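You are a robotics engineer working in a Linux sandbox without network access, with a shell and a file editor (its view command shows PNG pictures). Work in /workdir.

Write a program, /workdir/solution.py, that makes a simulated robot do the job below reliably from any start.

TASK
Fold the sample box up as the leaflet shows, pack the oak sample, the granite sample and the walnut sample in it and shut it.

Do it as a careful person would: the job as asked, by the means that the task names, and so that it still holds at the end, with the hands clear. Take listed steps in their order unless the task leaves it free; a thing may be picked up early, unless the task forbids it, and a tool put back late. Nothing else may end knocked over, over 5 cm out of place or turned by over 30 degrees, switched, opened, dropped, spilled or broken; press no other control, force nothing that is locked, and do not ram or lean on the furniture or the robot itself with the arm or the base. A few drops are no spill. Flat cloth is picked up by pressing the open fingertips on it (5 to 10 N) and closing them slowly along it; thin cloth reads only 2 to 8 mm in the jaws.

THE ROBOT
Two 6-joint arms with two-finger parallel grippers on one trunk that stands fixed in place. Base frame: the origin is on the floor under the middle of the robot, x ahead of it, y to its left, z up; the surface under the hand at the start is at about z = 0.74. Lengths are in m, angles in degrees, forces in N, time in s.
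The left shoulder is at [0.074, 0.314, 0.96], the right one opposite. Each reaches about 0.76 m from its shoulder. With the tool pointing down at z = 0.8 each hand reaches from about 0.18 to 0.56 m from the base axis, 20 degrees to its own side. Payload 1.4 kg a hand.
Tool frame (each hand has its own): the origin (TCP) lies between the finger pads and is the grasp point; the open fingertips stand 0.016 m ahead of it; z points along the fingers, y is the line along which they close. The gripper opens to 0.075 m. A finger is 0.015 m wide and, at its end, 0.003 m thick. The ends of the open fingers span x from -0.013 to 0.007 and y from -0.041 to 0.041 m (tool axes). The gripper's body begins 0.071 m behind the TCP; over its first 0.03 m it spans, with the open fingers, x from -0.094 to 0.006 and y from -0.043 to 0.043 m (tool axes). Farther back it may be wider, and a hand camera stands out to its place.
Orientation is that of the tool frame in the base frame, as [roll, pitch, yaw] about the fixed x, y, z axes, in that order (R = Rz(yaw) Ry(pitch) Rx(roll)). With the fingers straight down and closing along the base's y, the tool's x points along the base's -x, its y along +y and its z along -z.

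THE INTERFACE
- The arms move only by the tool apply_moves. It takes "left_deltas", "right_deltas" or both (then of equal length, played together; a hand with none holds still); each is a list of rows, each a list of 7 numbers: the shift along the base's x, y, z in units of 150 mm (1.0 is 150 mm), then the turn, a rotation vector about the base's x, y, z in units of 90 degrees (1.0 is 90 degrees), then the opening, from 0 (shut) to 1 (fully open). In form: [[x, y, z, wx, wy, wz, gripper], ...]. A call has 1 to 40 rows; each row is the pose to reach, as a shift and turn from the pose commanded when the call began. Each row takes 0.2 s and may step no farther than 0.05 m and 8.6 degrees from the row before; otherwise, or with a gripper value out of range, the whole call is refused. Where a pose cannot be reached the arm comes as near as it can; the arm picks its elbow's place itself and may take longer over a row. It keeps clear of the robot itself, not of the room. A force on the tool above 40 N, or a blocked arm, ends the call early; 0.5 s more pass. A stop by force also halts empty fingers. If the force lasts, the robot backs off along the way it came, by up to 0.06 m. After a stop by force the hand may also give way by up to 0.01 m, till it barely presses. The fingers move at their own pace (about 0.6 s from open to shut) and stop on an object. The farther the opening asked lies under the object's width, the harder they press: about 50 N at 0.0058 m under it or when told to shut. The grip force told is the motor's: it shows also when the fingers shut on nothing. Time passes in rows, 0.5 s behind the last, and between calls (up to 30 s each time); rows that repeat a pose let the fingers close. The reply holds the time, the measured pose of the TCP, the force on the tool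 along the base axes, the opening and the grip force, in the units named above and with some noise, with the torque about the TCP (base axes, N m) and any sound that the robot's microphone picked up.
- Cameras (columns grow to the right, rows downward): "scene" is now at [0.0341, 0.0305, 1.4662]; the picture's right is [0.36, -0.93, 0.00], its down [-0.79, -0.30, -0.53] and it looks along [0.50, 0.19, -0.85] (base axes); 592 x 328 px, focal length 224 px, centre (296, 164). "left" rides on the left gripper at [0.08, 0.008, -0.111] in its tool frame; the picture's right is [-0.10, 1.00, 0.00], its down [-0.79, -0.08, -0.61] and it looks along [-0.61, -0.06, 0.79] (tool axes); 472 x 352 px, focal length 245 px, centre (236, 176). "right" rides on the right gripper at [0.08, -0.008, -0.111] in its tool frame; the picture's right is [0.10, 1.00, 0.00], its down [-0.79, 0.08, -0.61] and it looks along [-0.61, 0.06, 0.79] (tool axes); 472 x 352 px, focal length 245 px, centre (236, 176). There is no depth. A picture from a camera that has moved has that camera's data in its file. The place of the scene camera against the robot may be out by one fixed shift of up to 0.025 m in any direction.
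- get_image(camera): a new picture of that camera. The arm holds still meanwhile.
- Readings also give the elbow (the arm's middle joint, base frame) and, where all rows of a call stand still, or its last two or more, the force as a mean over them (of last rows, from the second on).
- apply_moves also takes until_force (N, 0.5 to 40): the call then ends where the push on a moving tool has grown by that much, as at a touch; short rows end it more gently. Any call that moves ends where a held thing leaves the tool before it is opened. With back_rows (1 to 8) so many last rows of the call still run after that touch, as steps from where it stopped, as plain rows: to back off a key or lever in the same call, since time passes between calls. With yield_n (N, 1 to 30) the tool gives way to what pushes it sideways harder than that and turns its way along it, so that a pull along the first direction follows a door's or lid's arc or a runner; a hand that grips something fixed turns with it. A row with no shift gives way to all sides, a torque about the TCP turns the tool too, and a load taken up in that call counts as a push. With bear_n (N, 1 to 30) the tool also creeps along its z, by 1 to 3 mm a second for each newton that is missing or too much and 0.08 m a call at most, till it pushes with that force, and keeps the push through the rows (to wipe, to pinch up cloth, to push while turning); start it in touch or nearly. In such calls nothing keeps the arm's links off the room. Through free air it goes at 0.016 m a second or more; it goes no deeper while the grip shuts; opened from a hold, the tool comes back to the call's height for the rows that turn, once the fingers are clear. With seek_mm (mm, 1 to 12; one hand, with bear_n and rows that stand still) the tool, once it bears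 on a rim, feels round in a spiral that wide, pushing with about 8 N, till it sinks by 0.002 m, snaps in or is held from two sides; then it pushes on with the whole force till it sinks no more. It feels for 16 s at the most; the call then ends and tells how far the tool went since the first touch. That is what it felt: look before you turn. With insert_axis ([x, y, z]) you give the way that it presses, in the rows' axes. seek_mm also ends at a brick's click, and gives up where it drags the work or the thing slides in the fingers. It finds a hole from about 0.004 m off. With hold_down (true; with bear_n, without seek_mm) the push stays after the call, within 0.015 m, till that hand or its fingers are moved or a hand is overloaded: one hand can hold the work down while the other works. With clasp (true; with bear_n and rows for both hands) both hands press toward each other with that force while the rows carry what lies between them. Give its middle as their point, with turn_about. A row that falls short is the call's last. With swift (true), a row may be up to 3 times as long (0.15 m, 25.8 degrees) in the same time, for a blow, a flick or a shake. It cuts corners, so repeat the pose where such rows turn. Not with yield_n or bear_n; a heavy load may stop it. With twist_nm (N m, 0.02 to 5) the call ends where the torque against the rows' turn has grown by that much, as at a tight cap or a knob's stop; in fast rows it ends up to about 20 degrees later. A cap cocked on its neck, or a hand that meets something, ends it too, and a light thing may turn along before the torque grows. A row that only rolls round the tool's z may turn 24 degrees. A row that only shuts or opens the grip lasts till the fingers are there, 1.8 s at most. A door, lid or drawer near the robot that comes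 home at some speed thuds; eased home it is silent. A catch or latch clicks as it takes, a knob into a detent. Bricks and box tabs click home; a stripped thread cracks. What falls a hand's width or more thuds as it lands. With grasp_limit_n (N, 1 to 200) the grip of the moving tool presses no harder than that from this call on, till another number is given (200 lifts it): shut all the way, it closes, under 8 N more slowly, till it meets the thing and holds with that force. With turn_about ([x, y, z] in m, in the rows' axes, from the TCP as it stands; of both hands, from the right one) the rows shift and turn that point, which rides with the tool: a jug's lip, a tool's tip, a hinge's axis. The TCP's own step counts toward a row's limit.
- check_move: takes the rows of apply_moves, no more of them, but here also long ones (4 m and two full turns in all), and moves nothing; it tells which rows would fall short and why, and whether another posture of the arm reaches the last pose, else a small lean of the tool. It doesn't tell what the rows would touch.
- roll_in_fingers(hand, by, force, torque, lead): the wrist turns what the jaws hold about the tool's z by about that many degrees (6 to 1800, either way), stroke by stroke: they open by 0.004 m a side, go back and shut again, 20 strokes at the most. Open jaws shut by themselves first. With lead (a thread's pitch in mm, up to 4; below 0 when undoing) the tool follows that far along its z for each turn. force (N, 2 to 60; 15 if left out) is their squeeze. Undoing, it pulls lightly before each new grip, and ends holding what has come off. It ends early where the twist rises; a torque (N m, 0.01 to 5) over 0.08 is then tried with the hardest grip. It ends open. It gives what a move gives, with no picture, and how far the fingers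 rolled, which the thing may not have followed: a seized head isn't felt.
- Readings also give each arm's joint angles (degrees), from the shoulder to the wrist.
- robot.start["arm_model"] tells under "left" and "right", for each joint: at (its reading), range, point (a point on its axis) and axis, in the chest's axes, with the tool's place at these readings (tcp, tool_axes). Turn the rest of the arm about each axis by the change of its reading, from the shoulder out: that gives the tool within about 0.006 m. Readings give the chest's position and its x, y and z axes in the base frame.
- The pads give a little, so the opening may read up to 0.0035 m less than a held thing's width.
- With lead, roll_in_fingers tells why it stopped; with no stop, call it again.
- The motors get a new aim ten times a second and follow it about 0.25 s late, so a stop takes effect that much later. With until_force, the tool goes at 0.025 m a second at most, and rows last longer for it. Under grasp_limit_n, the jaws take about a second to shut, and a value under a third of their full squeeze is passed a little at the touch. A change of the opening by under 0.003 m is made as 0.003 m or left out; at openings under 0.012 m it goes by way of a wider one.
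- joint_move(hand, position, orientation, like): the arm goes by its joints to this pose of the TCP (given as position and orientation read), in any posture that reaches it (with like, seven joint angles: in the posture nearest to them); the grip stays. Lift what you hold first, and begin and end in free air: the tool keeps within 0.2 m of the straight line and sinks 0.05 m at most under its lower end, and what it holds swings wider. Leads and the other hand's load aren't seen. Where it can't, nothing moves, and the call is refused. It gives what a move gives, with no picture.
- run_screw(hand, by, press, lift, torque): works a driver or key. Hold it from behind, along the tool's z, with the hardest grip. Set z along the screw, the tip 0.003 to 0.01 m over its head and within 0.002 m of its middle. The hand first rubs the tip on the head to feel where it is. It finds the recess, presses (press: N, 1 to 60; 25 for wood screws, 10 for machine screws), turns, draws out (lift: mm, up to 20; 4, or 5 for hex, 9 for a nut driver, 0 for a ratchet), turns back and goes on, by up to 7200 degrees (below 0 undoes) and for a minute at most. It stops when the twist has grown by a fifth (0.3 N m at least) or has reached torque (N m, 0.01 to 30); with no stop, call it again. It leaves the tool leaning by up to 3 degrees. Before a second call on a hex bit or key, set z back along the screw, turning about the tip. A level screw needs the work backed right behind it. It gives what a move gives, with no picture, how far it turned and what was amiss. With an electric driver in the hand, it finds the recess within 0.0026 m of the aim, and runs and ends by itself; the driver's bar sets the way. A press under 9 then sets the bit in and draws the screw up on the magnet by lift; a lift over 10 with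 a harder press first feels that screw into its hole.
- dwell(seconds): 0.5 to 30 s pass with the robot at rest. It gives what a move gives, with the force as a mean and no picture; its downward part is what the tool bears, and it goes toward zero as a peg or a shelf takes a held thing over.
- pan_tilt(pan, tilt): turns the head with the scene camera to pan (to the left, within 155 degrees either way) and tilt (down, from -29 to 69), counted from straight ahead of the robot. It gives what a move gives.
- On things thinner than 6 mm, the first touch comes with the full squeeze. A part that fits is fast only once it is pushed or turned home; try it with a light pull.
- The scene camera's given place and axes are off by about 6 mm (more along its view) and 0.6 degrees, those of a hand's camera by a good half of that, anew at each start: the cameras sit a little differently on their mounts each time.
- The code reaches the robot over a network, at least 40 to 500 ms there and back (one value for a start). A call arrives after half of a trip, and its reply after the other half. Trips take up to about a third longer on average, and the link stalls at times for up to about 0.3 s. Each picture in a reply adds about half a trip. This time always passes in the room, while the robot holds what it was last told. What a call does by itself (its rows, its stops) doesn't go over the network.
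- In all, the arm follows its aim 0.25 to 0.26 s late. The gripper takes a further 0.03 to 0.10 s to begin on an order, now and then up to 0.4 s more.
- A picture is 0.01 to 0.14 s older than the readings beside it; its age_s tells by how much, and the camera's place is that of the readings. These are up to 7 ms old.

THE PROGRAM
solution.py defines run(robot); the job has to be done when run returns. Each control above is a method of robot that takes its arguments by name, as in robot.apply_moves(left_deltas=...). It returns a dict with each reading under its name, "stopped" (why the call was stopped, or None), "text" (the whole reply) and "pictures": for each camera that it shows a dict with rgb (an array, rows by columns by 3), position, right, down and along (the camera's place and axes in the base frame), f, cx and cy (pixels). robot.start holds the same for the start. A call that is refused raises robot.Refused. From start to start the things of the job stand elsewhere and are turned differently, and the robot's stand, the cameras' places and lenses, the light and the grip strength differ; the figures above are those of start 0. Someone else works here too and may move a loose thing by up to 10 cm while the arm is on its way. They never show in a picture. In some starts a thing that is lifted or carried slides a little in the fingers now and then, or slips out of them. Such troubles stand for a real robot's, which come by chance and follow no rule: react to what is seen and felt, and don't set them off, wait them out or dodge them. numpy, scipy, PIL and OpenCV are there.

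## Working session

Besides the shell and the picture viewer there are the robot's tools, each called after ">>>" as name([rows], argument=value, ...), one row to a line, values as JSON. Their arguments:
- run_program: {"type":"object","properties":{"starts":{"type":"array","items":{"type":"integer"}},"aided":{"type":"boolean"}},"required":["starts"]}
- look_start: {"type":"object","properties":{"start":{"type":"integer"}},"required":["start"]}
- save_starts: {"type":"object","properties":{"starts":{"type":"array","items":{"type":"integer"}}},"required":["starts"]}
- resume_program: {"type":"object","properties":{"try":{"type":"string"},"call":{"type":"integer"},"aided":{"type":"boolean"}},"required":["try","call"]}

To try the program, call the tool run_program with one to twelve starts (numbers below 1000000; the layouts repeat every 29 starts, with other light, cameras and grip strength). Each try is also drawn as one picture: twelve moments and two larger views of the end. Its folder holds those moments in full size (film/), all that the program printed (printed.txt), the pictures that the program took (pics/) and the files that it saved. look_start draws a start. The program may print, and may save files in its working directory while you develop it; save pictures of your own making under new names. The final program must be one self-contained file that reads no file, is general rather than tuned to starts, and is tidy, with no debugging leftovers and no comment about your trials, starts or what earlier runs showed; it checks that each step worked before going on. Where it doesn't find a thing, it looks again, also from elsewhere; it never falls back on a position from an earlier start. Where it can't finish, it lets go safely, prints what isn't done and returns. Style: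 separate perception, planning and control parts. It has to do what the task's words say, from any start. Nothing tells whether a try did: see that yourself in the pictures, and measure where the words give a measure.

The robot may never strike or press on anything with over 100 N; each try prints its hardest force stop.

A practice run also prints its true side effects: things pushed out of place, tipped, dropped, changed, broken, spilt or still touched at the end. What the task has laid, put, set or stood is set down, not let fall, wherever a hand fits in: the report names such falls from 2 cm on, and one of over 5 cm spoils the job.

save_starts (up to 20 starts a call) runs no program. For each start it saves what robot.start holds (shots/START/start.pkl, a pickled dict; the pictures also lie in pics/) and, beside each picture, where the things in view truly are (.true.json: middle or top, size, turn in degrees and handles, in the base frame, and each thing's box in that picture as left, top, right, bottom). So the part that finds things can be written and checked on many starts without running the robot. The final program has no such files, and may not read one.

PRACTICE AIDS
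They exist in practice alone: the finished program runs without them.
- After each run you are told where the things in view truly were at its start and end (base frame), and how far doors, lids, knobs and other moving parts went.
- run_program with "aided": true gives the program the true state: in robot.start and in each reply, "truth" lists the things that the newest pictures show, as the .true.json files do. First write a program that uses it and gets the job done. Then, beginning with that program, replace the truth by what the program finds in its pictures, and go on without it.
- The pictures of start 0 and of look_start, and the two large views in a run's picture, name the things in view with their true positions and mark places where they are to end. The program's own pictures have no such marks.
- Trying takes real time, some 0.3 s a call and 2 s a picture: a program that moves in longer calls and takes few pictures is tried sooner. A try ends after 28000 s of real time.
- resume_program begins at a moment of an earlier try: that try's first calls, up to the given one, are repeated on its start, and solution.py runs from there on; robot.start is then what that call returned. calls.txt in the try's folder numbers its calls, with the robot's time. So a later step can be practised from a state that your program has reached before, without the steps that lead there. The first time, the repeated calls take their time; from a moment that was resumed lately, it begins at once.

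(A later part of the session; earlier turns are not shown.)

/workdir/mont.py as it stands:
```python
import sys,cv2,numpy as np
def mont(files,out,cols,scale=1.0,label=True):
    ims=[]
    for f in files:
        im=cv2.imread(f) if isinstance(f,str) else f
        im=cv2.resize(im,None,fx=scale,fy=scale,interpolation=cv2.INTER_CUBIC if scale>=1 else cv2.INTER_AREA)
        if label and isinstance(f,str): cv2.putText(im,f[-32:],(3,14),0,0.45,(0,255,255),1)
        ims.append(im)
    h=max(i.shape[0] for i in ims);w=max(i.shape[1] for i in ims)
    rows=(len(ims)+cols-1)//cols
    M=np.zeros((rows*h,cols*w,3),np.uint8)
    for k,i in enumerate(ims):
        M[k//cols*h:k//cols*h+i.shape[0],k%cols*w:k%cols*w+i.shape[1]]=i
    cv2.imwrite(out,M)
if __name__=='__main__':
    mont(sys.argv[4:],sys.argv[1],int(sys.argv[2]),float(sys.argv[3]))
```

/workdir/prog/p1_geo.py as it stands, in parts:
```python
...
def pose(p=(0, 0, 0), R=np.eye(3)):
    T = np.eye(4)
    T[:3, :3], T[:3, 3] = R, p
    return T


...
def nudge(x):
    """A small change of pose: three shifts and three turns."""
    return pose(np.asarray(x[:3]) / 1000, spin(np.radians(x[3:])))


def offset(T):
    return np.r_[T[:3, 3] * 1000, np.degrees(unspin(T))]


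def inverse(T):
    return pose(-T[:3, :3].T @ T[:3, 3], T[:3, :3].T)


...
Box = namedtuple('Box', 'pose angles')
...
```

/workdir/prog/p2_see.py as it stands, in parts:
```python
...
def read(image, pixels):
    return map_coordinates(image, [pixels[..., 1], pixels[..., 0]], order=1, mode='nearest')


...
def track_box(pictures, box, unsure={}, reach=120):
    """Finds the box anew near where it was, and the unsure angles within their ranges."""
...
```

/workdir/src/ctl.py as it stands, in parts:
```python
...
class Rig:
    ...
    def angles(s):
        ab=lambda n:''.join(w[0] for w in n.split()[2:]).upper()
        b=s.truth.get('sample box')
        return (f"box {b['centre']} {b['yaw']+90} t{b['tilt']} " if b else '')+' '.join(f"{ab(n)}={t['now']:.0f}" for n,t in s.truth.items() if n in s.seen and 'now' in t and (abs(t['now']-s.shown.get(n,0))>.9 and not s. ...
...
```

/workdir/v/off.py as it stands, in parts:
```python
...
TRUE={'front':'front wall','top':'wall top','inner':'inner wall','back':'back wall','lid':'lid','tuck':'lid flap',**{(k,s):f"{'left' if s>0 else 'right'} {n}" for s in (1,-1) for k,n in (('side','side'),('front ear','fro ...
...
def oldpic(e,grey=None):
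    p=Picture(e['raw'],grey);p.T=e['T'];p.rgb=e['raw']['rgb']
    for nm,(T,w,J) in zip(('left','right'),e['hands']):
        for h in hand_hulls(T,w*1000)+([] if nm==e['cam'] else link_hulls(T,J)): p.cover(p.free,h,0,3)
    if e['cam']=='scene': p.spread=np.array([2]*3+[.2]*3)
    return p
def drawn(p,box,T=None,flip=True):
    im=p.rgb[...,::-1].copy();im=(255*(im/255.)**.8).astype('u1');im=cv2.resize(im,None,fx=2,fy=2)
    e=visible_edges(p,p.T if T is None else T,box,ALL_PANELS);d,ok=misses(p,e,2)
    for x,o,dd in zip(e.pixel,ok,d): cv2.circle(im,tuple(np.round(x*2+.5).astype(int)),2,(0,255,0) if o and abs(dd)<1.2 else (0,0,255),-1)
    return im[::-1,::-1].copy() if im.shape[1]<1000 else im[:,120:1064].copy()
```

```bash
cd /workdir; ls runs | tail -5; for s in 2 17; do echo "=== $s"; head -42 runs/066_start$s/log.txt | cut -c1-210; done
```

```text
065_start2
066_start0
066_start17
066_start2
066_start5
=== 2
[0] STEP 0 finding the blank 0s
[4]   track 286 0.95 0.1s
[4] search at 0.461 -0.316 -36 off [  7.4 -18.8] -0.3 t0
[25] calibration 10 [-0.2 -0.4  0.6 -2.5 -1.   1.9 -0.  -1.3  3.3  0.1  0.1 -0.1  1.8 -4.1 -2.7  0.2 -0.1 -0.4]
[27]   track 285 0.95 0.1s
[27] search at 0.461 -0.316 -36 off [  7.5 -18.8] -0.3 t0
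[27] bench [ 258. -566.  -82.] gauge [8.2 2.8] head [ 3.6 22.   3. ]
[27] STEP 1 folding up the far side 47s
[27] pinch ('side', -1) 0->50 anchor 21
[31]   hover 95 0.99 [-0.7 -0.4  0. ]
[32]     r tip [  -5 -121    1] err [-4 -2 -2] [-1  0  0] F [ 0 -2 29] w75/75 
[33]     r tip [  -3 -116    2] err [-2  0 -1] [0 1 0] F [-2 -8 26] w69/58 
[34]     r tip [  -2 -102   17] err [-1  6 -4] [1 0 0] F [-3 -7 21] w52/51 
[35]     r tip [  -1 -118   68] err [ 0 -1  0] [0 0 0] F [-2  0 -1] w75/75 
[40]   track 442 0.94 0.8s
[40] look at 0.464 -0.294 -36 off [ 0.6 -1.1] -0.4 t0
[40] pinch ('side', -1) 0->50 anchor 21
[44]   hover 90 0.98 [-0.5 -1.6 -0.1]
[45]     r tip [  -2 -121    0] err [-1 -2 -3] [0 1 0] F [-1 -1 29] w75/75 
[46]     r tip [   0 -116    2] err [ 1  1 -1] [1 1 1] F [ 1 -6 28] w71/58 
[47]     r tip [   1 -100   16] err [ 2  9 -5] [1 0 0] F [-3 -6 22] w51/51 
[48]     r tip [   3 -117   67] err [ 4  1 -2] [0 0 0] F [ 3  3 -3] w75/75 
[53]   track 443 0.95 0.5s
[53] look at 0.464 -0.294 -36 off [ 0.9 -0.7] -0.4 t0
[53] pinch ('side', -1) 0->50 anchor 21
[57]   hover 95 1.00 [-0.6 -1.8 -0.1]
[58] says: stopped in row 8 (right hand): the force on the tool passed its limit at 40 N (the readings are from after the stop); the commanded pose is now the measured one
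[66]   track 442 0.95 0.6s
[66] look at 0.464 -0.294 -36 off [ 0.8 -1.1] -0.4 t0
[66] pinch ('side', -1) 0->50 anchor 21
[70]   hover 93 0.99 [-1.4 -0.7  0.1]
[71]     r tip [  -6 -122    1] err [-5 -3 -2] [-1  1  0] F [ 1  0 28] w75/75 
[72]     r tip [  -3 -117    2] err [-1 -1 -1] [0 1 0] F [ 0 -9 29] w68/58 
[73]     r tip [  -2 -102   17] err [-1  6 -4] [0 0 0] F [-2 -7 22] w52/51 
[74]     r tip [  -1 -117   67] err [ 0  1 -1] [0 0 0] F [ 0  1 -2] w75/75 
[79]   track 444 0.96 0.3s
[79] look at 0.464 -0.294 -36 off [ 1.  -0.5] -0.3 t0
[79] pinch ('side', -1) 0->50 anchor 21
[83]   hover 95 1.00 [-0.9 -1.2 -0. ]
[84]     r tip [  -4 -123    1] err [-3 -4 -2] [0 0 0] F [-1 -1 30] w75/75 
[85]     r tip [  -3 -117    2] err [-2  0 -1] [0 1 0] F [-1 -8 27] w69/58 
[86]     r tip [  -2 -101   16] err [-2  6 -5] [ 1 -1  0] F [-2 -7 22] w50/51 
=== 17
[0] STEP 0 finding the blank 0s
[4]   track 284 0.94 0.1s
[4] search at 0.475 -0.140 -30 off [ 25.1 -10.6] -0.3 t0
[25] calibration 10 [-0.1 -0.4  1.   2.7  0.1  2.2  1.8 -0.3 -0.3 -0.   0.  -0.  -1.8 -1.   8.  -0.4 -0.1 -0.1]
[27]   track 279 0.93 0.1s
[27] search at 0.475 -0.140 -30 off [ 25.2 -10.6] -0.2 t0
[27] bench [ 234. -422.   66.] gauge [-12.9  -0.2] head [-27.7  12.6  -6.4]
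[27] STEP 1 folding up the far side 47s
[27] pinch ('side', -1) 0->50 anchor 21
[31]   hover 82 0.94 [ 0.7 -0.8 -0.3]
[32]     r tip [  -3 -127   -3] err [-3 -8 -6] [-1  1 -1] F [ 0  0 26] w75/75 
[33]     r tip [  -2 -118   -2] err [-2 -2 -5] [0 1 0] F [-1 -5 25] w65/58 
[34]     r tip [  -1 -104   13] err [ 0  3 -8] [ 2  0 -1] F [-3 -7 20] w50/51 
[35]     r tip [   1 -124   68] err [ 2 -7  0] [-1  0  0] F [-1  0 -2] w75/75 
[40]   track 421 0.93 0.3s
[40] look at 0.438 -0.129 -30 off [0.7 1.4] -0.4 t0
[40] pinch ('side', -1) 0->50 anchor 21
[44]   hover 85 0.97 [ 0.5 -1.3 -0.2]
[45]     r tip [  -3 -124   -3] err [-3 -5 -6] [-1  0  0] F [ 2  1 26] w74/75 
[46]     r tip [  -3 -117   -2] err [-3  0 -5] [0 0 0] F [-2 -8 24] w68/58 
[47]     r tip [  -1 -101   13] err [-1  7 -7] [1 0 0] F [-2 -8 20] w50/51 
[48]     r tip [  -1 -119   68] err [-1 -1  0] [0 0 0] F [-1  0 -2] w75/75 
[53]   track 425 0.94 0.3s
[53] look at 0.438 -0.129 -30 off [1.1 1. ] -0.4 t0
[53] pinch ('side', -1) 0->50 anchor 21
[57]   hover 84 0.95 [-0.7 -0.6 -0.1]
[58]     r tip [  -2 -122   -3] err [-1 -4 -6] [-1  0  0] F [-1 -1 28] w74/75 
[59]     r tip [  -1 -117   -2] err [ 0 -1 -5] [0 0 0] F [-1 -7 25] w68/58 
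[60]     r tip [   0 -103   14] err [ 1  5 -7] [ 1 -1  0] F [-1 -8 21] w52/51 
[61]     r tip [  -2 -117   66] err [-1  1 -2] [0 0 0] F [-1 -1 -2] w75/75 
[66]   track 421 0.94 0.5s
[66] look at 0.438 -0.129 -30 off [1.4 1.6] -0.3 t0
[66] pinch ('side', -1) 0->50 anchor 21
[70]   hover 85 0.96 [-0.6 -0.8 -0.1]
[71]     r tip [  -4 -124   -2] err [-3 -5 -5] [-1  0  0] F [ 0 -1 27] w75/75 
[72]     r tip [  -3 -116   -2] err [-2  1 -5] [0 0 0] F [ 0 -5 24] w58/58 
[73]     r tip [  -2 -104   14] err [-2  4 -7] [ 0 -1  0] F [-2 -8 20] w51/51 
[74]     r tip [  -2 -118   67] err [-2 -1 -1] [0 0 0] F [-2 -1 -2] w75/75 
[79]   track 422 0.94 0.3s
[79] look at 0.438 -0.129 -30 off [1.2 1.7] -0.2 t0
[79] pinch ('side', -1) 0->50 anchor 21
[83]   hover 84 0.98 [ 0.3 -1.9 -0.3]
```

```bash
cd /workdir; head -95 runs/066_start5/log.txt | cut -c1-170; grep STEP runs/066_start0/log.txt runs/066_start5/log.txt
```

```text
[0] STEP 0 finding the blank 0s
[4]   track 234 0.93 0.1s
[4] search at 0.334 -0.386 10 off [ -4.1 -25.4] 0.1 t0
[25] calibration 10 [-0.1 -0.1  0.7  1.  -2.6 -1.9  0.1 -1.4  1.5  0.3 -0.2 -0.   2.  -0.7 -3.1 -0.4 -0.1 -0.1]
[27]   track 234 0.94 0.1s
[27] search at 0.334 -0.386 10 off [ -4.  -25.4] 0.1 t0
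[27] bench [ 178. -618. -130.] gauge [-6.2  2.3] head [-5.7 20.4 -5.9]
[27] STEP 1 folding up the far side 43s
[27] pinch ('side', -1) 0->50 anchor 21
[31]   hover 86 0.98 [-0.1  0.1 -0. ]
[32]     r tip [  -2 -118    0] err [-1  0 -3] [0 0 0] F [ 0 -1 27] w75/75 
[33]     r tip [  -3 -112   -1] err [-3  4 -4] [1 0 0] F [  2 -10  26] w70/58 
[34]     r tip [ -2 -98  14] err [-2  8 -7] [2 0 0] F [ 2 -5 19] w52/51 
[35]     r tip [   0 -116   69] err [0 1 1] [0 0 0] F [ 0  0 -2] w75/75 
[40]   track 427 0.92 0.4s
[40] look at 0.331 -0.358 10 off [-0.5  0.6] 0.2 t0
[40] pinch ('side', -1) 0->50 anchor 21
[44]   hover 88 0.98 [ 0.  -0.8 -0.2]
[45]     r tip [  -1 -117   -1] err [ 0  1 -4] [0 0 0] F [ 2 -1 28] w75/75 
[46]     r tip [   0 -111   -2] err [ 0  5 -5] [1 0 0] F [  2 -10  26] w70/58 
[47]     r tip [  0 -97  15] err [ 1 10 -6] [ 2 -1  0] F [ 1 -4 20] w53/51 
[48]     r tip [   0 -117   68] err [ 0  1 -1] [0 0 0] F [-1  2 -2] w75/75 
[53]   track 435 0.94 0.4s
[53] look at 0.332 -0.358 10 off [-0.2 -0.1] 0.2 t0
[53] pinch ('side', -1) 0->50 anchor 21
[57]   hover 89 0.97 [-0.2 -0.5 -0.3]
[58]     r tip [  -2 -117    0] err [-1  1 -3] [0 0 0] F [ 0  0 29] w75/75 
[59]     r tip [  -2 -110   -1] err [-1  5 -4] [1 0 0] F [ 1 -9 26] w71/58 
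[60]     r tip [ -1 -96  14] err [ 0 11 -7] [ 2 -1  0] F [ 1 -3 20] w51/51 
[61]     r tip [  -1 -116   68] err [ 0  1 -1] [0 0 0] F [-1  0 -1] w75/75 
[66]   track 434 0.94 0.2s
[66] look at 0.331 -0.357 10 off [-0.4  0.3] 0.3 t0
[66] pinch ('side', -1) 0->50 anchor 21
[70]   hover 86 0.98 [-0.4 -0.5 -0.3]
[71]     r tip [  -2 -119    0] err [-1 -1 -4] [1 0 0] F [ 1 -1 25] w75/75 
[72]     r tip [  -2 -111   -2] err [-1  4 -5] [2 0 0] F [ 2 -9 24] w69/58 
[73]     r tip [   0 -104   16] err [ 1  3 -5] [ 1 -1  0] F [ 0 -7 18] w53/51 
[74]     r tip [  -2 -118   70] err [-1 -1  2] [0 1 0] F [ 1 -1 -3] w75/75 
[79]   track 440 0.94 0.4s
[79] look at 0.331 -0.352 10 off [-0.7 -0. ] 0.1 t0 S- 16/18
[79] pinch ('side', -1) 16->67 anchor 23
[83]   hover 82 0.89 [-0.3 -0.4 -0.3]
[84]     r tip [   0 -118    0] err [ 0 -1 -3] [0 0 0] F [ 0  0 27] w75/75 
[85]     r tip [  -1 -110   -1] err [ 0  4 -4] [1 0 0] F [ 0 -6 26] w70/58 
[86]     r tip [   2 -100   15] err [ 2  4 -5] [ 1 -1  0] F [-1 -6 20] w51/47 
[87]     r tip [   0 -117   65] err [ 1 -1 -1] [0 0 0] F [ 1  0 -2] w75/75 
[92]   track 438 0.93 0.3s
[92] look at 0.331 -0.343 9 off [-0.5  0.6] 0.4 t0 S- 27/30
[92] pinch ('side', -1) 27->148 anchor 26
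[96]   hover 85 0.90 [ 0.1  0.1 -0.2]
[97]     r tip [   2 -114    0] err [ 2 -1 -3] [0 0 0] F [ 1  0 27] w74/75 
[98]     r tip [   1 -106   -1] err [ 1  4 -4] [1 0 0] F [ 2 -7 25] w68/59 
[99]     r tip [  3 -86  10] err [ 3  7 -6] [ 2 -1  0] F [ 0 -4 22] w35/33 
[100]     r tip [  3 -80   5] err [ 3  0 -2] [0 0 0] F [ 1 -3 21] w13/12 
[101]     r tip [   2 -108   81] err [ 2 -1  3] [-1  0  0] F [ 0  0 -2] w75/75 
[106]   track 441 0.92 0.5s
[106] look at 0.332 -0.341 9 off [-0.4  0. ] 0.8 t0 S- 73/73
[106] pinch ('side', -1) 73->174 anchor 54
[110]   hover 80 0.95 [-0.2 -0.3 -0.2]
[111]     r tip [ -1 -85   1] err [ 0  0 -3] [0 0 0] F [ 0  0 27] w75/75 
[112]     r tip [ -2 -73   0] err [-1 10 -5] [2 0 0] F [ 1 -5 27] w60/59 
[113]     r tip [  2 -67  14] err [  2 -16   8] [-6  0  0] F [ 0 -6 23] w6/4 
[114]     r tip [ -2 -85  63] err [-2  0 -1] [0 0 0] F [ 0  0 -2] w75/75 
[119]   track 449 0.93 0.5s
[119] look at 0.333 -0.336 8 off [-0.7  0.2] -0.1 t0 S- 83/82 FE- -6/-6 BE- -7/-6
[119] pinch ('side', -1) 83->174 anchor 54
[123]   hover 87 0.93 [ 0.1 -1.1 -0.1]
[124]     r tip [ -2 -85   6] err [-2  0 -3] [0 0 0] F [ 2  1 28] w74/75 
[125]     r tip [ -3 -72   3] err [-3  9 -5] [2 1 0] F [ 0 -4 27] w55/55 
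[126]     r tip [  0 -65  13] err [  0 -14   7] [-5  0  0] F [-2 -6 25] w7/4 
[127]     r tip [  0 -85  62] err [ 0  1 -3] [0 0 0] F [ 0 -1 -2] w75/75 
[132]   track 468 0.92 0.4s
[132] look at 0.334 -0.334 8 off [0.1 0.4] 0.6 t0 S- 88/86 FE- -10/-9 BE- -11/-9
[132] STEP 2 folding up the near side 390s
[136]   hover 104 0.84 [ 0.1 -1.5 -0.2]
[137]     r tip [  28 -102   24] err [-2  2 -1] [0 0 0] F [0 0 1] w30/30 
[138]     r tip [  28 -101   23] err [-2  3 -2] [0 0 0] F [1 0 3] w2/0 
[139]     r tip [ 139 -131   25] err [-4 -3 -1] [0 0 0] F [ 5 -3  0] w2/0 
[140]     r tip [ 138 -129   23] err [-4  0 -2] [0 1 0] F [ 5 -2 -1] w30/30 
[141]     r tip [ 141 -130   82] err [-4  0 -3] [0 0 0] F [ 4 -2 -2] w30/30 
[146]   track 373 0.83 0.5s
[146] look at 0.386 -0.479 90 off [ 0.2 -1. ] -0.4 t0
[146] pinch ('side', 1) 0->50 anchor 21
[150]   hover 77 0.75 [-0.8  2.5  0.1]
[151]     r tip [  0 125  -1] err [ 1  4 -4] [1 0 0] F [ 2  1 28] w75/75 
[152]     r tip [ -1 118   1] err [ 0  0 -2] [0 0 0] F [ 2  8 27] w70/58 
[153]     r tip [  0 102  14] err [ 1 -7 -7] [-1  0 -1] F [ 2  8 21] w51/51 
[154]     r tip [  0 117  69] err [ 1 -2  0] [0 0 0] F [ 1  0 -2] w75/75 
[159]   track 404 0.87 0.5s
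[159] look at 0.388 -0.477 90 off [1.2 0.6] 0.1 t0
[159] pinch ('side', 1) 0->50 anchor 21
[163]   hover 73 0.72 [-1.5  3.2 -0.4]
[164]     r tip [  0 127   0] err [ 1  5 -3] [1 0 0] F [ 1  0 26] w74/75 
[165]     r tip [  1 120   1] err [ 1  1 -2] [1 0 0] F [ 1  9 25] w69/58 
[166]     r tip [  2 104  15] err [ 2 -5 -6] [-1  0 -1] F [ 2  8 22] w52/51 
runs/066_start0/log.txt:[0] STEP 0 finding the blank 0s
runs/066_start0/log.txt:[23] STEP 1 folding up the far side 43s
runs/066_start0/log.txt:[159] STEP 2 folding up the near side 1034s
runs/066_start5/log.txt:[0] STEP 0 finding the blank 0s
runs/066_start5/log.txt:[27] STEP 1 folding up the far side 43s
runs/066_start5/log.txt:[132] STEP 2 folding up the near side 390s
```

View /workdir/runs/066_start0/film.png

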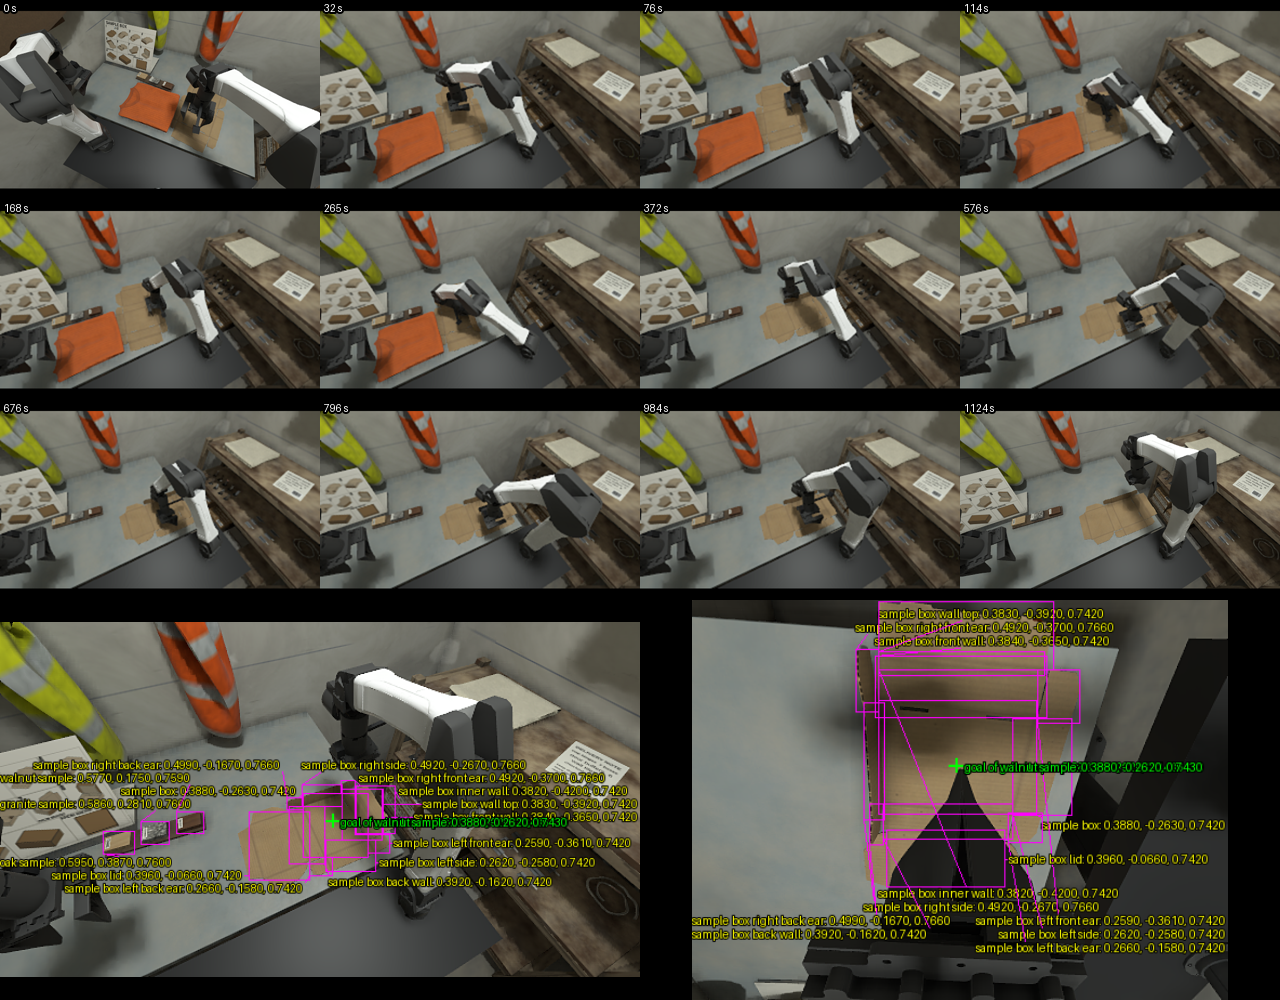

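```bash
cd /workdir; python3 - <<'P'
import pickle,numpy as np
f=pickle.load(open('runs/066_start0/film.pkl','rb'))
t={int(l.split()[0]):l.split()[1] for l in open('runs/066_start0/calls.txt') if l.split()[0].isdigit()}
last=None
for e in f:
    T={x['name']:x for x in e['truth'] or []}
    s=T.get('orange work t-shirt');b=T.get('sample box')
    if s and (last is None or np.abs(np.array(s['corners'])-last).max()>.003):
        last=np.array(s['corners']);print(e['n'],t.get(e['n']),s['centre'],s['corners'][:2],s['top_z'],b and b['centre'],T.get('sample box left front ear',{}).get('now'))
P
grep -n "look\|search\|bench" runs/066_start0/log.txt | head -18 | cut -c1-140
```

```text
4 7.8 [0.387, 0.223, 0.751] [[0.249, 0.066, 0.766], [0.524, 0.064, 0.747]] 0.773 [0.408, -0.082, 0.742] 1.6
3:[4] search at 0.412 -0.072 -8 off [4.3 9.9] -0.7 t0
6:[23] search at 0.412 -0.072 -8 off [4.4 9.8] -0.7 t0
7:[23] bench [ 190. -414.   70.] gauge [-9.2  3.8] head [-8.4 -9.8 -5.6]
16:[36] look at 0.398 -0.078 -7 off [0.1 1.1] 0.4 t0
24:[49] look at 0.398 -0.078 -7 off [0.1 0.3] 0.5 t0
32:[62] look at 0.398 -0.077 -7 off [0.4 0.8] 0.5 t0
40:[75] look at 0.398 -0.077 -6 off [0.4 0.5] 0.6 t0 S- 12/14
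48:[88] look at 0.399 -0.071 -6 off [-0.6  0.4] 0.5 t0 S- 25/26
57:[102] look at 0.401 -0.069 -6 off [0.9 0.8] 0.6 t0 FE+ -0/2 S- 71/70
65:[115] look at 0.401 -0.068 -6 off [1.2 1.3] 1.0 t0 S- 80/80
73:[128] look at 0.401 -0.067 -6 off [1.  0.9] 0.1 t0 S- 84/83 FE- -4/-4 BE- -5/-4
81:[141] look at 0.401 -0.067 -6 off [0.4 1.4] 0.3 t0 S- 86/85 FE- -8/-8 BE- -9/-8
84:[146] look at 0.401 -0.067 -6 off [0.5 1.4] 0.3 t0
92:[159] look at 0.402 -0.067 -6 off [0.9 1.2] 0.4 t0
101:[174] look at 0.386 -0.269 90 off [ 1.  -5.1] 0.5 t0
109:[187] look at 0.385 -0.269 89 off [ 0.3 -5.1] 0.4 t0
117:[200] look at 0.385 -0.269 89 off [ 1.4 -4.9] 0.4 t0
125:[213] look at 0.385 -0.269 89 off [ 1.5 -5.1] 0.3 t0
```

```bash
cd /workdir; ls runs/066_start0/film; python3 - <<'P'
import pickle,numpy as np,cv2,glob
from mont import mont
f=pickle.load(open('runs/066_start0/film.pkl','rb'))
t={int(l.split()[0]):l.split()[1] for l in open('runs/066_start0/calls.txt') if l.split()[0].isdigit()}
for e in f:
    T={x['name']:x for x in e['truth'] or []}
    s=T.get('orange work t-shirt')
    if s: print(e['n'],t.get(e['n']),s['centre'],end='; ')
print();print([ (n,t[n]) for n in (159,163,165,166,167,168,174)])
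fs=sorted(glob.glob('runs/066_start0/film/*'))
ims=[]
for k in fs[1:7]:
    i=cv2.imread(k);print(k,i.shape);ims.append(i)
mont(ims,'v/a.png',3,.75)
P
```

```text
00_0s.png
01_32s.png
02_76s.png
03_114s.png
04_168s.png
05_265s.png
06_372s.png
07_576s.png
08_676s.png
09_796s.png
10_984s.png
11_1124s.png
4 7.8 [0.387, 0.223, 0.751]; 12 21.7 [0.387, 0.223, 0.751]; 20 34.1 [0.387, 0.223, 0.751]; 23 41.9 [0.387, 0.223, 0.751]; 34 65.5 [0.387, 0.223, 0.751]; 36 71.3 [0.387, 0.223, 0.751]; 47 94.1 [0.387, 0.223, 0.751]; 49 99.9 [0.387, 0.223, 0.751]; 60 122.8 [0.387, 0.223, 0.751]; 62 128.6 [0.387, 0.223, 0.751]; 73 151.8 [0.387, 0.223, 0.751]; 75 157.6 [0.387, 0.223, 0.751]; 86 180.0 [0.387, 0.223, 0.751]; 88 185.8 [0.387, 0.223, 0.751]; 100 213.5 [0.387, 0.223, 0.751]; 102 218.7 [0.387, 0.223, 0.751]; 113 244.3 [0.387, 0.223, 0.751]; 115 249.4 [0.387, 0.223, 0.751]; 126 274.3 [0.387, 0.223, 0.751]; 128 279.5 [0.387, 0.223, 0.751]; 139 304.3 [0.387, 0.223, 0.751]; 141 309.4 [0.387, 0.223, 0.751]; 144 319.2 [0.387, 0.223, 0.751]; 146 324.3 [0.387, 0.223, 0.751]; 157 347.7 [0.387, 0.223, 0.751]; 159 352.8 [0.387, 0.223, 0.751]; 
[(159, '352.8'), (163, '357.6'), (165, '361.4'), (166, '370.1'), (167, '371.5'), (168, '372.9'), (174, '383.3')]
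runs/066_start0/film/01_32s.png (400, 640, 3)
runs/066_start0/film/02_76s.png (400, 640, 3)
runs/066_start0/film/03_114s.png (400, 640, 3)
runs/066_start0/film/04_168s.png (400, 640, 3)
runs/066_start0/film/05_265s.png (400, 640, 3)
runs/066_start0/film/06_372s.png (400, 640, 3)
```

View /workdir/v/a.png

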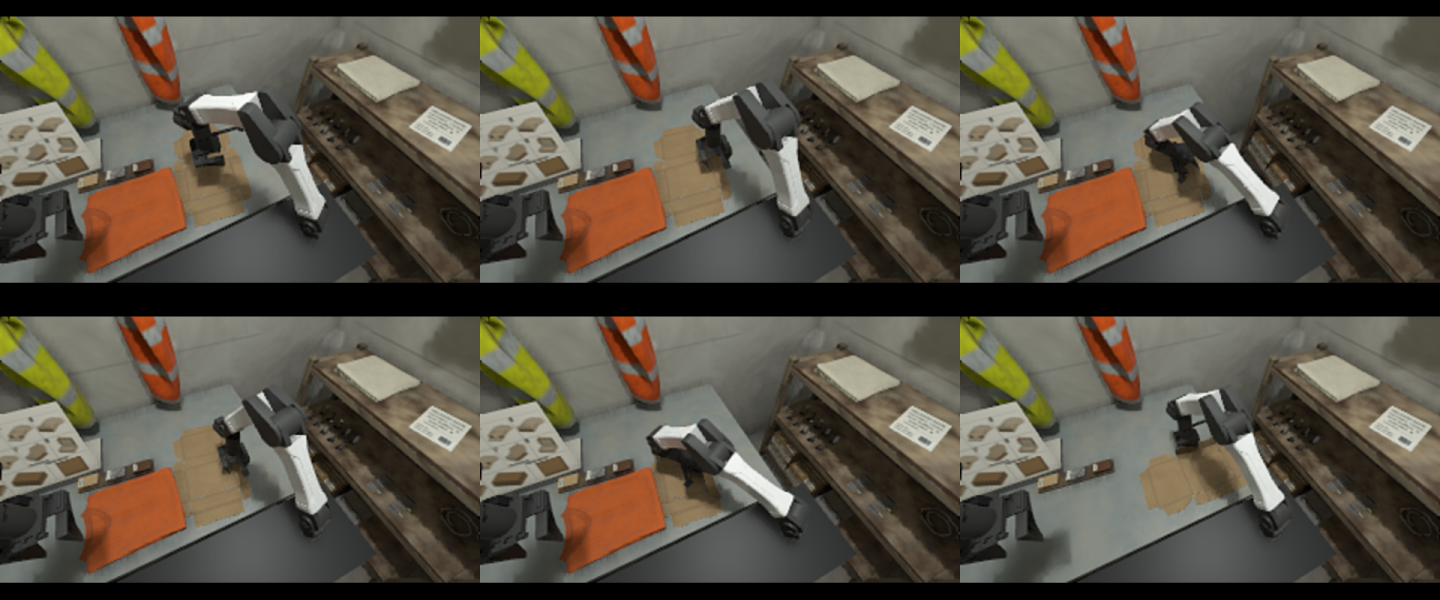

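```bash
cd /workdir; cat >> v/off.py <<'E'
def film(r): return pickle.load(open(glob.glob(f'/workdir/runs/{r}*/film.pkl')[0],'rb'))
def pic(e):
    p=oldpic(e,e['grey']);p.q,p.mount=e['q'],e['mount'];return p
def truth(e): return {t['name']:t for t in e['truth'] or []}
def true_angles(e): T=truth(e);return {k:T['sample box '+n]['now'] for k,n in TRUE.items() if 'sample box '+n in T}
E
cat > v/t6.py <<'E'
exec(open('/workdir/v/off.py').read())
rng=np.random.default_rng(0);ims=[]
for r in ('066_start5','066_start0'):
    for e in film(r):
        if e['cam']=='right' and e['step'] in (1,2) and 'tracks' not in e and e['hands'][1][1]>.07 and e['n']<190:
            p=pic(e);b=Box(*e['box']);k=('side',-1 if e['step']==1 else 1);A=true_angles(e)
            un={k:(-10,110)}
            if A[k]>60: un.update({(x,k[1]):(-45,10) for x in ('front ear','back ear')})
            b0=Box(b.pose@nudge([*rng.normal(0,5,2),0,0,0,rng.normal(0,1)]),{**b.angles,k:A[k]*.6})
            t=time.time();f=track_box([p],b0,un,24)
            print(r,e['n'],f.found,round(f.share,2),offset(inverse(b.pose)@f.box.pose)[[0,1,5]].round(1),[(round(f.box.angles[x]),round(A.get(x,99))) for x in un],round(time.time()-t,1))
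            if e['n'] in (83,110,123,150): ims.append(drawn(p,f.box,f.cameras[0]))
mont(ims[:4],'v/a.png',4,.4)
E
python3 v/t6.py; grep -h -B3 "stopped" runs/066_*/log.txt | grep -v "^--" | cut -c1-110 | grep -B1 stopped | head -30
```

```text
066_start5 31 26 0.27 [ 11.1 -19.9   5.9] [(71, 0)] 0.1
066_start5 44 20 0.21 [ 10.3 -25.2   6.7] [(78, 0)] 0.1
066_start5 57 27 0.27 [ 11.2 -22.2   5.9] [(74, 0)] 0.1
066_start5 70 21 0.23 [ 14.3 -24.1   7. ] [(78, 0)] 0.1
066_start5 83 28 0.31 [  7.  -17.4   4.2] [(65, 18)] 0.1
066_start5 96 19 0.2 [ 13.3 -20.3   6.3] [(76, 30)] 0.2
066_start5 110 56 0.52 [ 1.4 -6.7  1.4] [(79, 73), (9, -1), (-17, -1)] 0.3
066_start5 123 85 0.92 [-0.  -2.5 -0.1] [(83, 82), (9, -6), (-6, -6)] 0.2
066_start5 150 41 0.41 [-13.9  12.2   4.9] [(53, 0)] 0.2
066_start5 163 31 0.32 [-20.1  19.2   7.1] [(66, 0)] 0.2
066_start5 176 33 0.32 [-13.8  15.3   5.2] [(58, 0)] 0.2
066_start0 27 63 0.74 [ -1.  -11.5   0.8] [(46, 0)] 0.2
066_start0 40 47 0.58 [ -1.6 -14.2   1. ] [(50, 0)] 0.2
066_start0 53 24 0.24 [ 11.9 -37.5   9.4] [(92, 0)] 0.2
066_start0 66 43 0.51 [  0.6 -13.1   1.2] [(49, 1)] 0.2
066_start0 79 46 0.55 [ -1.7 -12.4   0.8] [(48, 14)] 0.2
066_start0 92 33 0.37 [  3.9 -15.1   2.6] [(55, 26)] 0.2
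066_start0 106 82 0.89 [ 0.2 -3.1  0.2] [(73, 70), (9, 0), (-1, 0)] 0.3
066_start0 119 67 0.63 [ 0.6 -4.2  0.7] [(84, 80), (9, 0), (-13, 0)] 0.3
066_start0 132 73 0.7 [ 0.2 -2.7  0.2] [(85, 83), (3, -4), (-12, -4)] 0.3
066_start0 150 90 0.93 [-0.7 -3.1 -0.1] [(87, 85), (0, -8), (-8, -8)] 0.3
066_start0 178 23 0.21 [ 6.4 34.9 -8.6] [(97, 0)] 0.2
[283]     r tip [  5 124  -1] err [ 1  6 -4] [1 0 0] F [ 0  0 26] w75/75 
[284] says: stopped in row 5 (right hand): the force on the tool passed its limit at 40 N (the readings are fr
--
[153]   hover 85 0.98 [ 0.  -1.3 -0.3]
[154] says: stopped in row 8 (right hand): the force on the tool passed its limit at 40 N (the readings are fr
--
[192]   hover 82 0.96 [ 0.5 -1.4 -0.3]
[193] says: stopped in row 8 (right hand): the force on the tool passed its limit at 40 N (the readings are fr
--
[57]   hover 95 1.00 [-0.6 -1.8 -0.1]
[58] says: stopped in row 8 (right hand): the force on the tool passed its limit at 40 N (the readings are fro
--
[96]   hover 95 0.99 [-0.5 -1.5 -0.1]
[97] says: stopped in row 8 (right hand): the force on the tool passed its limit at 40 N (the readings are fro
--
[111]     r tip [  -1 -117    2] err [ 1 -1 -1] [0 0 0] F [  0 -10  28] w68/58 
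[112] says: stopped in row 3 (right hand): the force on the tool passed its limit at 40 N (the readings are fr
--
[181]   hover 93 0.97 [-0.9 -1.2  0. ]
[182] says: stopped in row 8 (right hand): the force on the tool passed its limit at 40 N (the readings are fr
--
[318]     r tip [  -2 -117    2] err [-1 -1 -1] [0 1 0] F [-1 -7 28] w68/58 
[319] says: stopped in row 3 (right hand): the force on the tool passed its limit at 40 N (the readings are fr
--
[178]     r tip [  1 119   1] err [ 1  1 -2] [0 0 0] F [ 1  8 26] w70/58 
[179] says: stopped in row 2 (right hand): the force on the tool passed its limit at 40 N (the readings are fr
```

View /workdir/v/a.png

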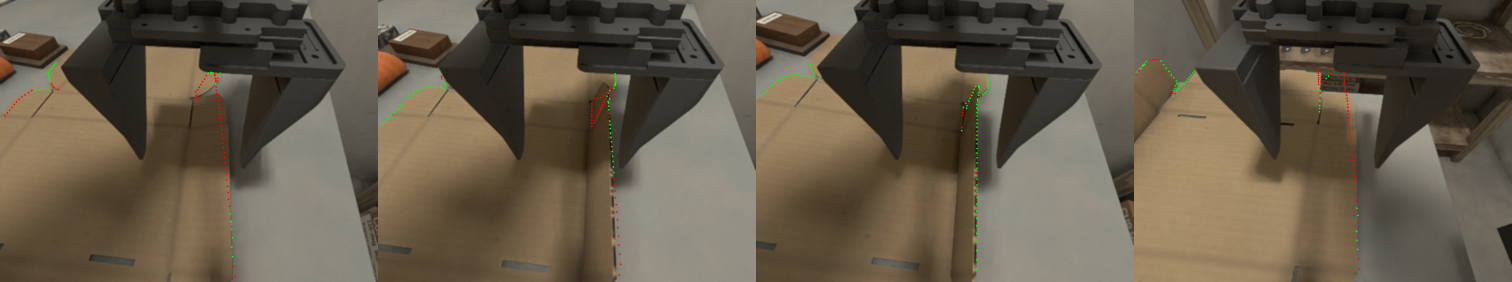

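```bash
cd /workdir; cat > v/t7.py <<'E'
exec(open('/workdir/v/off.py').read())
ims=[]
for r in ('066_start5','066_start0'):
    F=film(r);F2=[e for e in F if e['n']<180]
    for i,e in enumerate(F2):
        for tr in e.get('tracks',[]):
            if tr['count']<2 or not tr['unsure']: continue
            ps=[pic(x) for x in F2[i-1:i+1]];A=true_angles(e);out=''
            for q in ([ps[0]],[ps[1]],ps):
                f=track_box(q,Box(*tr['box']),tr['unsure'])
                out+=f" | {f.found} {f.share:.2f} {offset(inverse(tr['got'][0])@f.box.pose)[[0,1,5]].round(1)} {[round(f.box.angles[x]-A.get(x,99)) for x in tr['unsure']]}"
            print(r[4:],e['n'],[round(A[x]) for x in tr['unsure']][:1],out)
            if e['n'] in (119,) : ims+=[drawn(p,f.box,c) for p,c in zip(ps,f.cameras)]
mont(ims[:4],'v/a.png',2,.6)
E
python3 v/t7.py
```

```text
start5 40 [0]  | 253 0.97 [0.4 0.3 0.1] [-1] | 175 0.87 [-0.1 -0.6 -0.2] [-1] | 427 0.92 [0. 0. 0.] [-1]
start5 53 [0]  | 252 0.97 [0.7 0.4 0.2] [-1] | 184 0.91 [-0.2 -0.8 -0.2] [0] | 435 0.94 [0. 0. 0.] [-1]
start5 66 [0]  | 254 0.98 [0.3 0.3 0.1] [-1] | 180 0.90 [ 0.1 -0.8 -0.2] [-1] | 434 0.94 [0. 0. 0.] [-1]
start5 79 [18]  | 254 0.97 [0.6 0.3 0.1] [-1] | 186 0.89 [-0.3 -0.7 -0.1] [-2] | 440 0.94 [0. 0. 0.] [-1]
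start5 92 [30]  | 254 0.97 [1.1 0.9 0.1] [-5] | 185 0.88 [-0.5 -1.6 -0.1] [0] | 438 0.93 [0. 0. 0.] [-3]
start5 106 [73]  | 258 0.97 [0.8 0.5 0.1] [3, -2, -5] | 187 0.88 [-0.2 -0.6 -0.1] [0, 0, -1] | 441 0.92 [0. 0. 0.] [0, 0, -1]
start5 119 [82]  | 263 0.97 [0.7 0.6 0.1] [3, -2, -4] | 193 0.89 [-0.2 -0.7 -0.1] [1, 0, -1] | 449 0.93 [0. 0. 0.] [1, 0, -1]
start5 132 [86]  | 268 0.95 [0.5 0.6 0. ] [4, -3, -4] | 207 0.90 [-0.1 -0.5 -0.1] [2, 0, -2] | 468 0.92 [0. 0. 0.] [2, -1, -2]
start5 159 [0]  | 242 0.88 [0.5 0.7 0.1] [-9] | 159 0.85 [-0.7 -0.2 -0.1] [1] | 404 0.87 [0. 0. 0.] [0]
start5 172 [0]  | 238 0.86 [0.4 0.8 0. ] [-9] | 157 0.87 [-0.7 -0.4 -0.1] [1] | 399 0.87 [0. 0. 0.] [0]
start0 36 [0]  | 205 0.95 [-0.8 -0.7  0.1] [-1] | 161 0.77 [ 0.7  1.  -0. ] [-1] | 365 0.86 [0. 0. 0.] [-1]
start0 49 [0]  | 202 0.95 [-0.4 -0.7  0.1] [-2] | 162 0.78 [0.5 0.9 0. ] [0] | 364 0.87 [0. 0. 0.] [0]
start0 62 [1]  | 198 0.94 [-0.8 -0.5  0.1] [-1] | 161 0.77 [0.8 0.7 0. ] [-1] | 359 0.86 [0. 0. 0.] [-1]
start0 75 [14]  | 201 0.94 [-0.7 -0.7  0.1] [-1] | 157 0.77 [0.7 0.8 0. ] [-1] | 359 0.86 [0. 0. 0.] [-2]
start0 88 [26]  | 205 0.96 [-0.7 -0.4  0. ] [-1] | 154 0.74 [ 0.5  0.8 -0. ] [-8] | 357 0.85 [0. 0. 0.] [-1]
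start0 102 [70]  | 211 0.91 [-1.6 -1.   0.2] [0, 0, 0] | 164 0.74 [ 1.2  0.9 -0.1] [1, 0, -1] | 374 0.82 [0. 0. 0.] [0, 0, 0]
start0 115 [80]  | 198 0.85 [-1.6 -1.1  0.2] [0, 1, 0] | 124 0.51 [ 1.6 -4.8  1.2] [8, 2, -15] | 372 0.80 [0. 0. 0.] [0, 0, -1]
start0 128 [83]  | 206 0.87 [-2.1 -0.9  0.2] [-1, 1, 0] | 168 0.72 [ 1.3  1.6 -0.1] [1, -1, -1] | 372 0.77 [0. 0. 0.] [0, 0, -1]
start0 141 [85]  | 238 0.84 [-1.6 -1.4  0.2] [-1, 0, 0] | 174 0.72 [ 1.2  1.  -0. ] [2, -1, -1] | 393 0.76 [0. 0. 0.] [1, -1, -1]
start0 159 [86]  | 238 0.84 [-1.6 -1.4  0.2] [-1, 0, 0] | 164 0.71 [ 1.2  1.1 -0.1] [2, -1, -1] | 386 0.76 [0. 0. 0.] [1, -1, -1]
```

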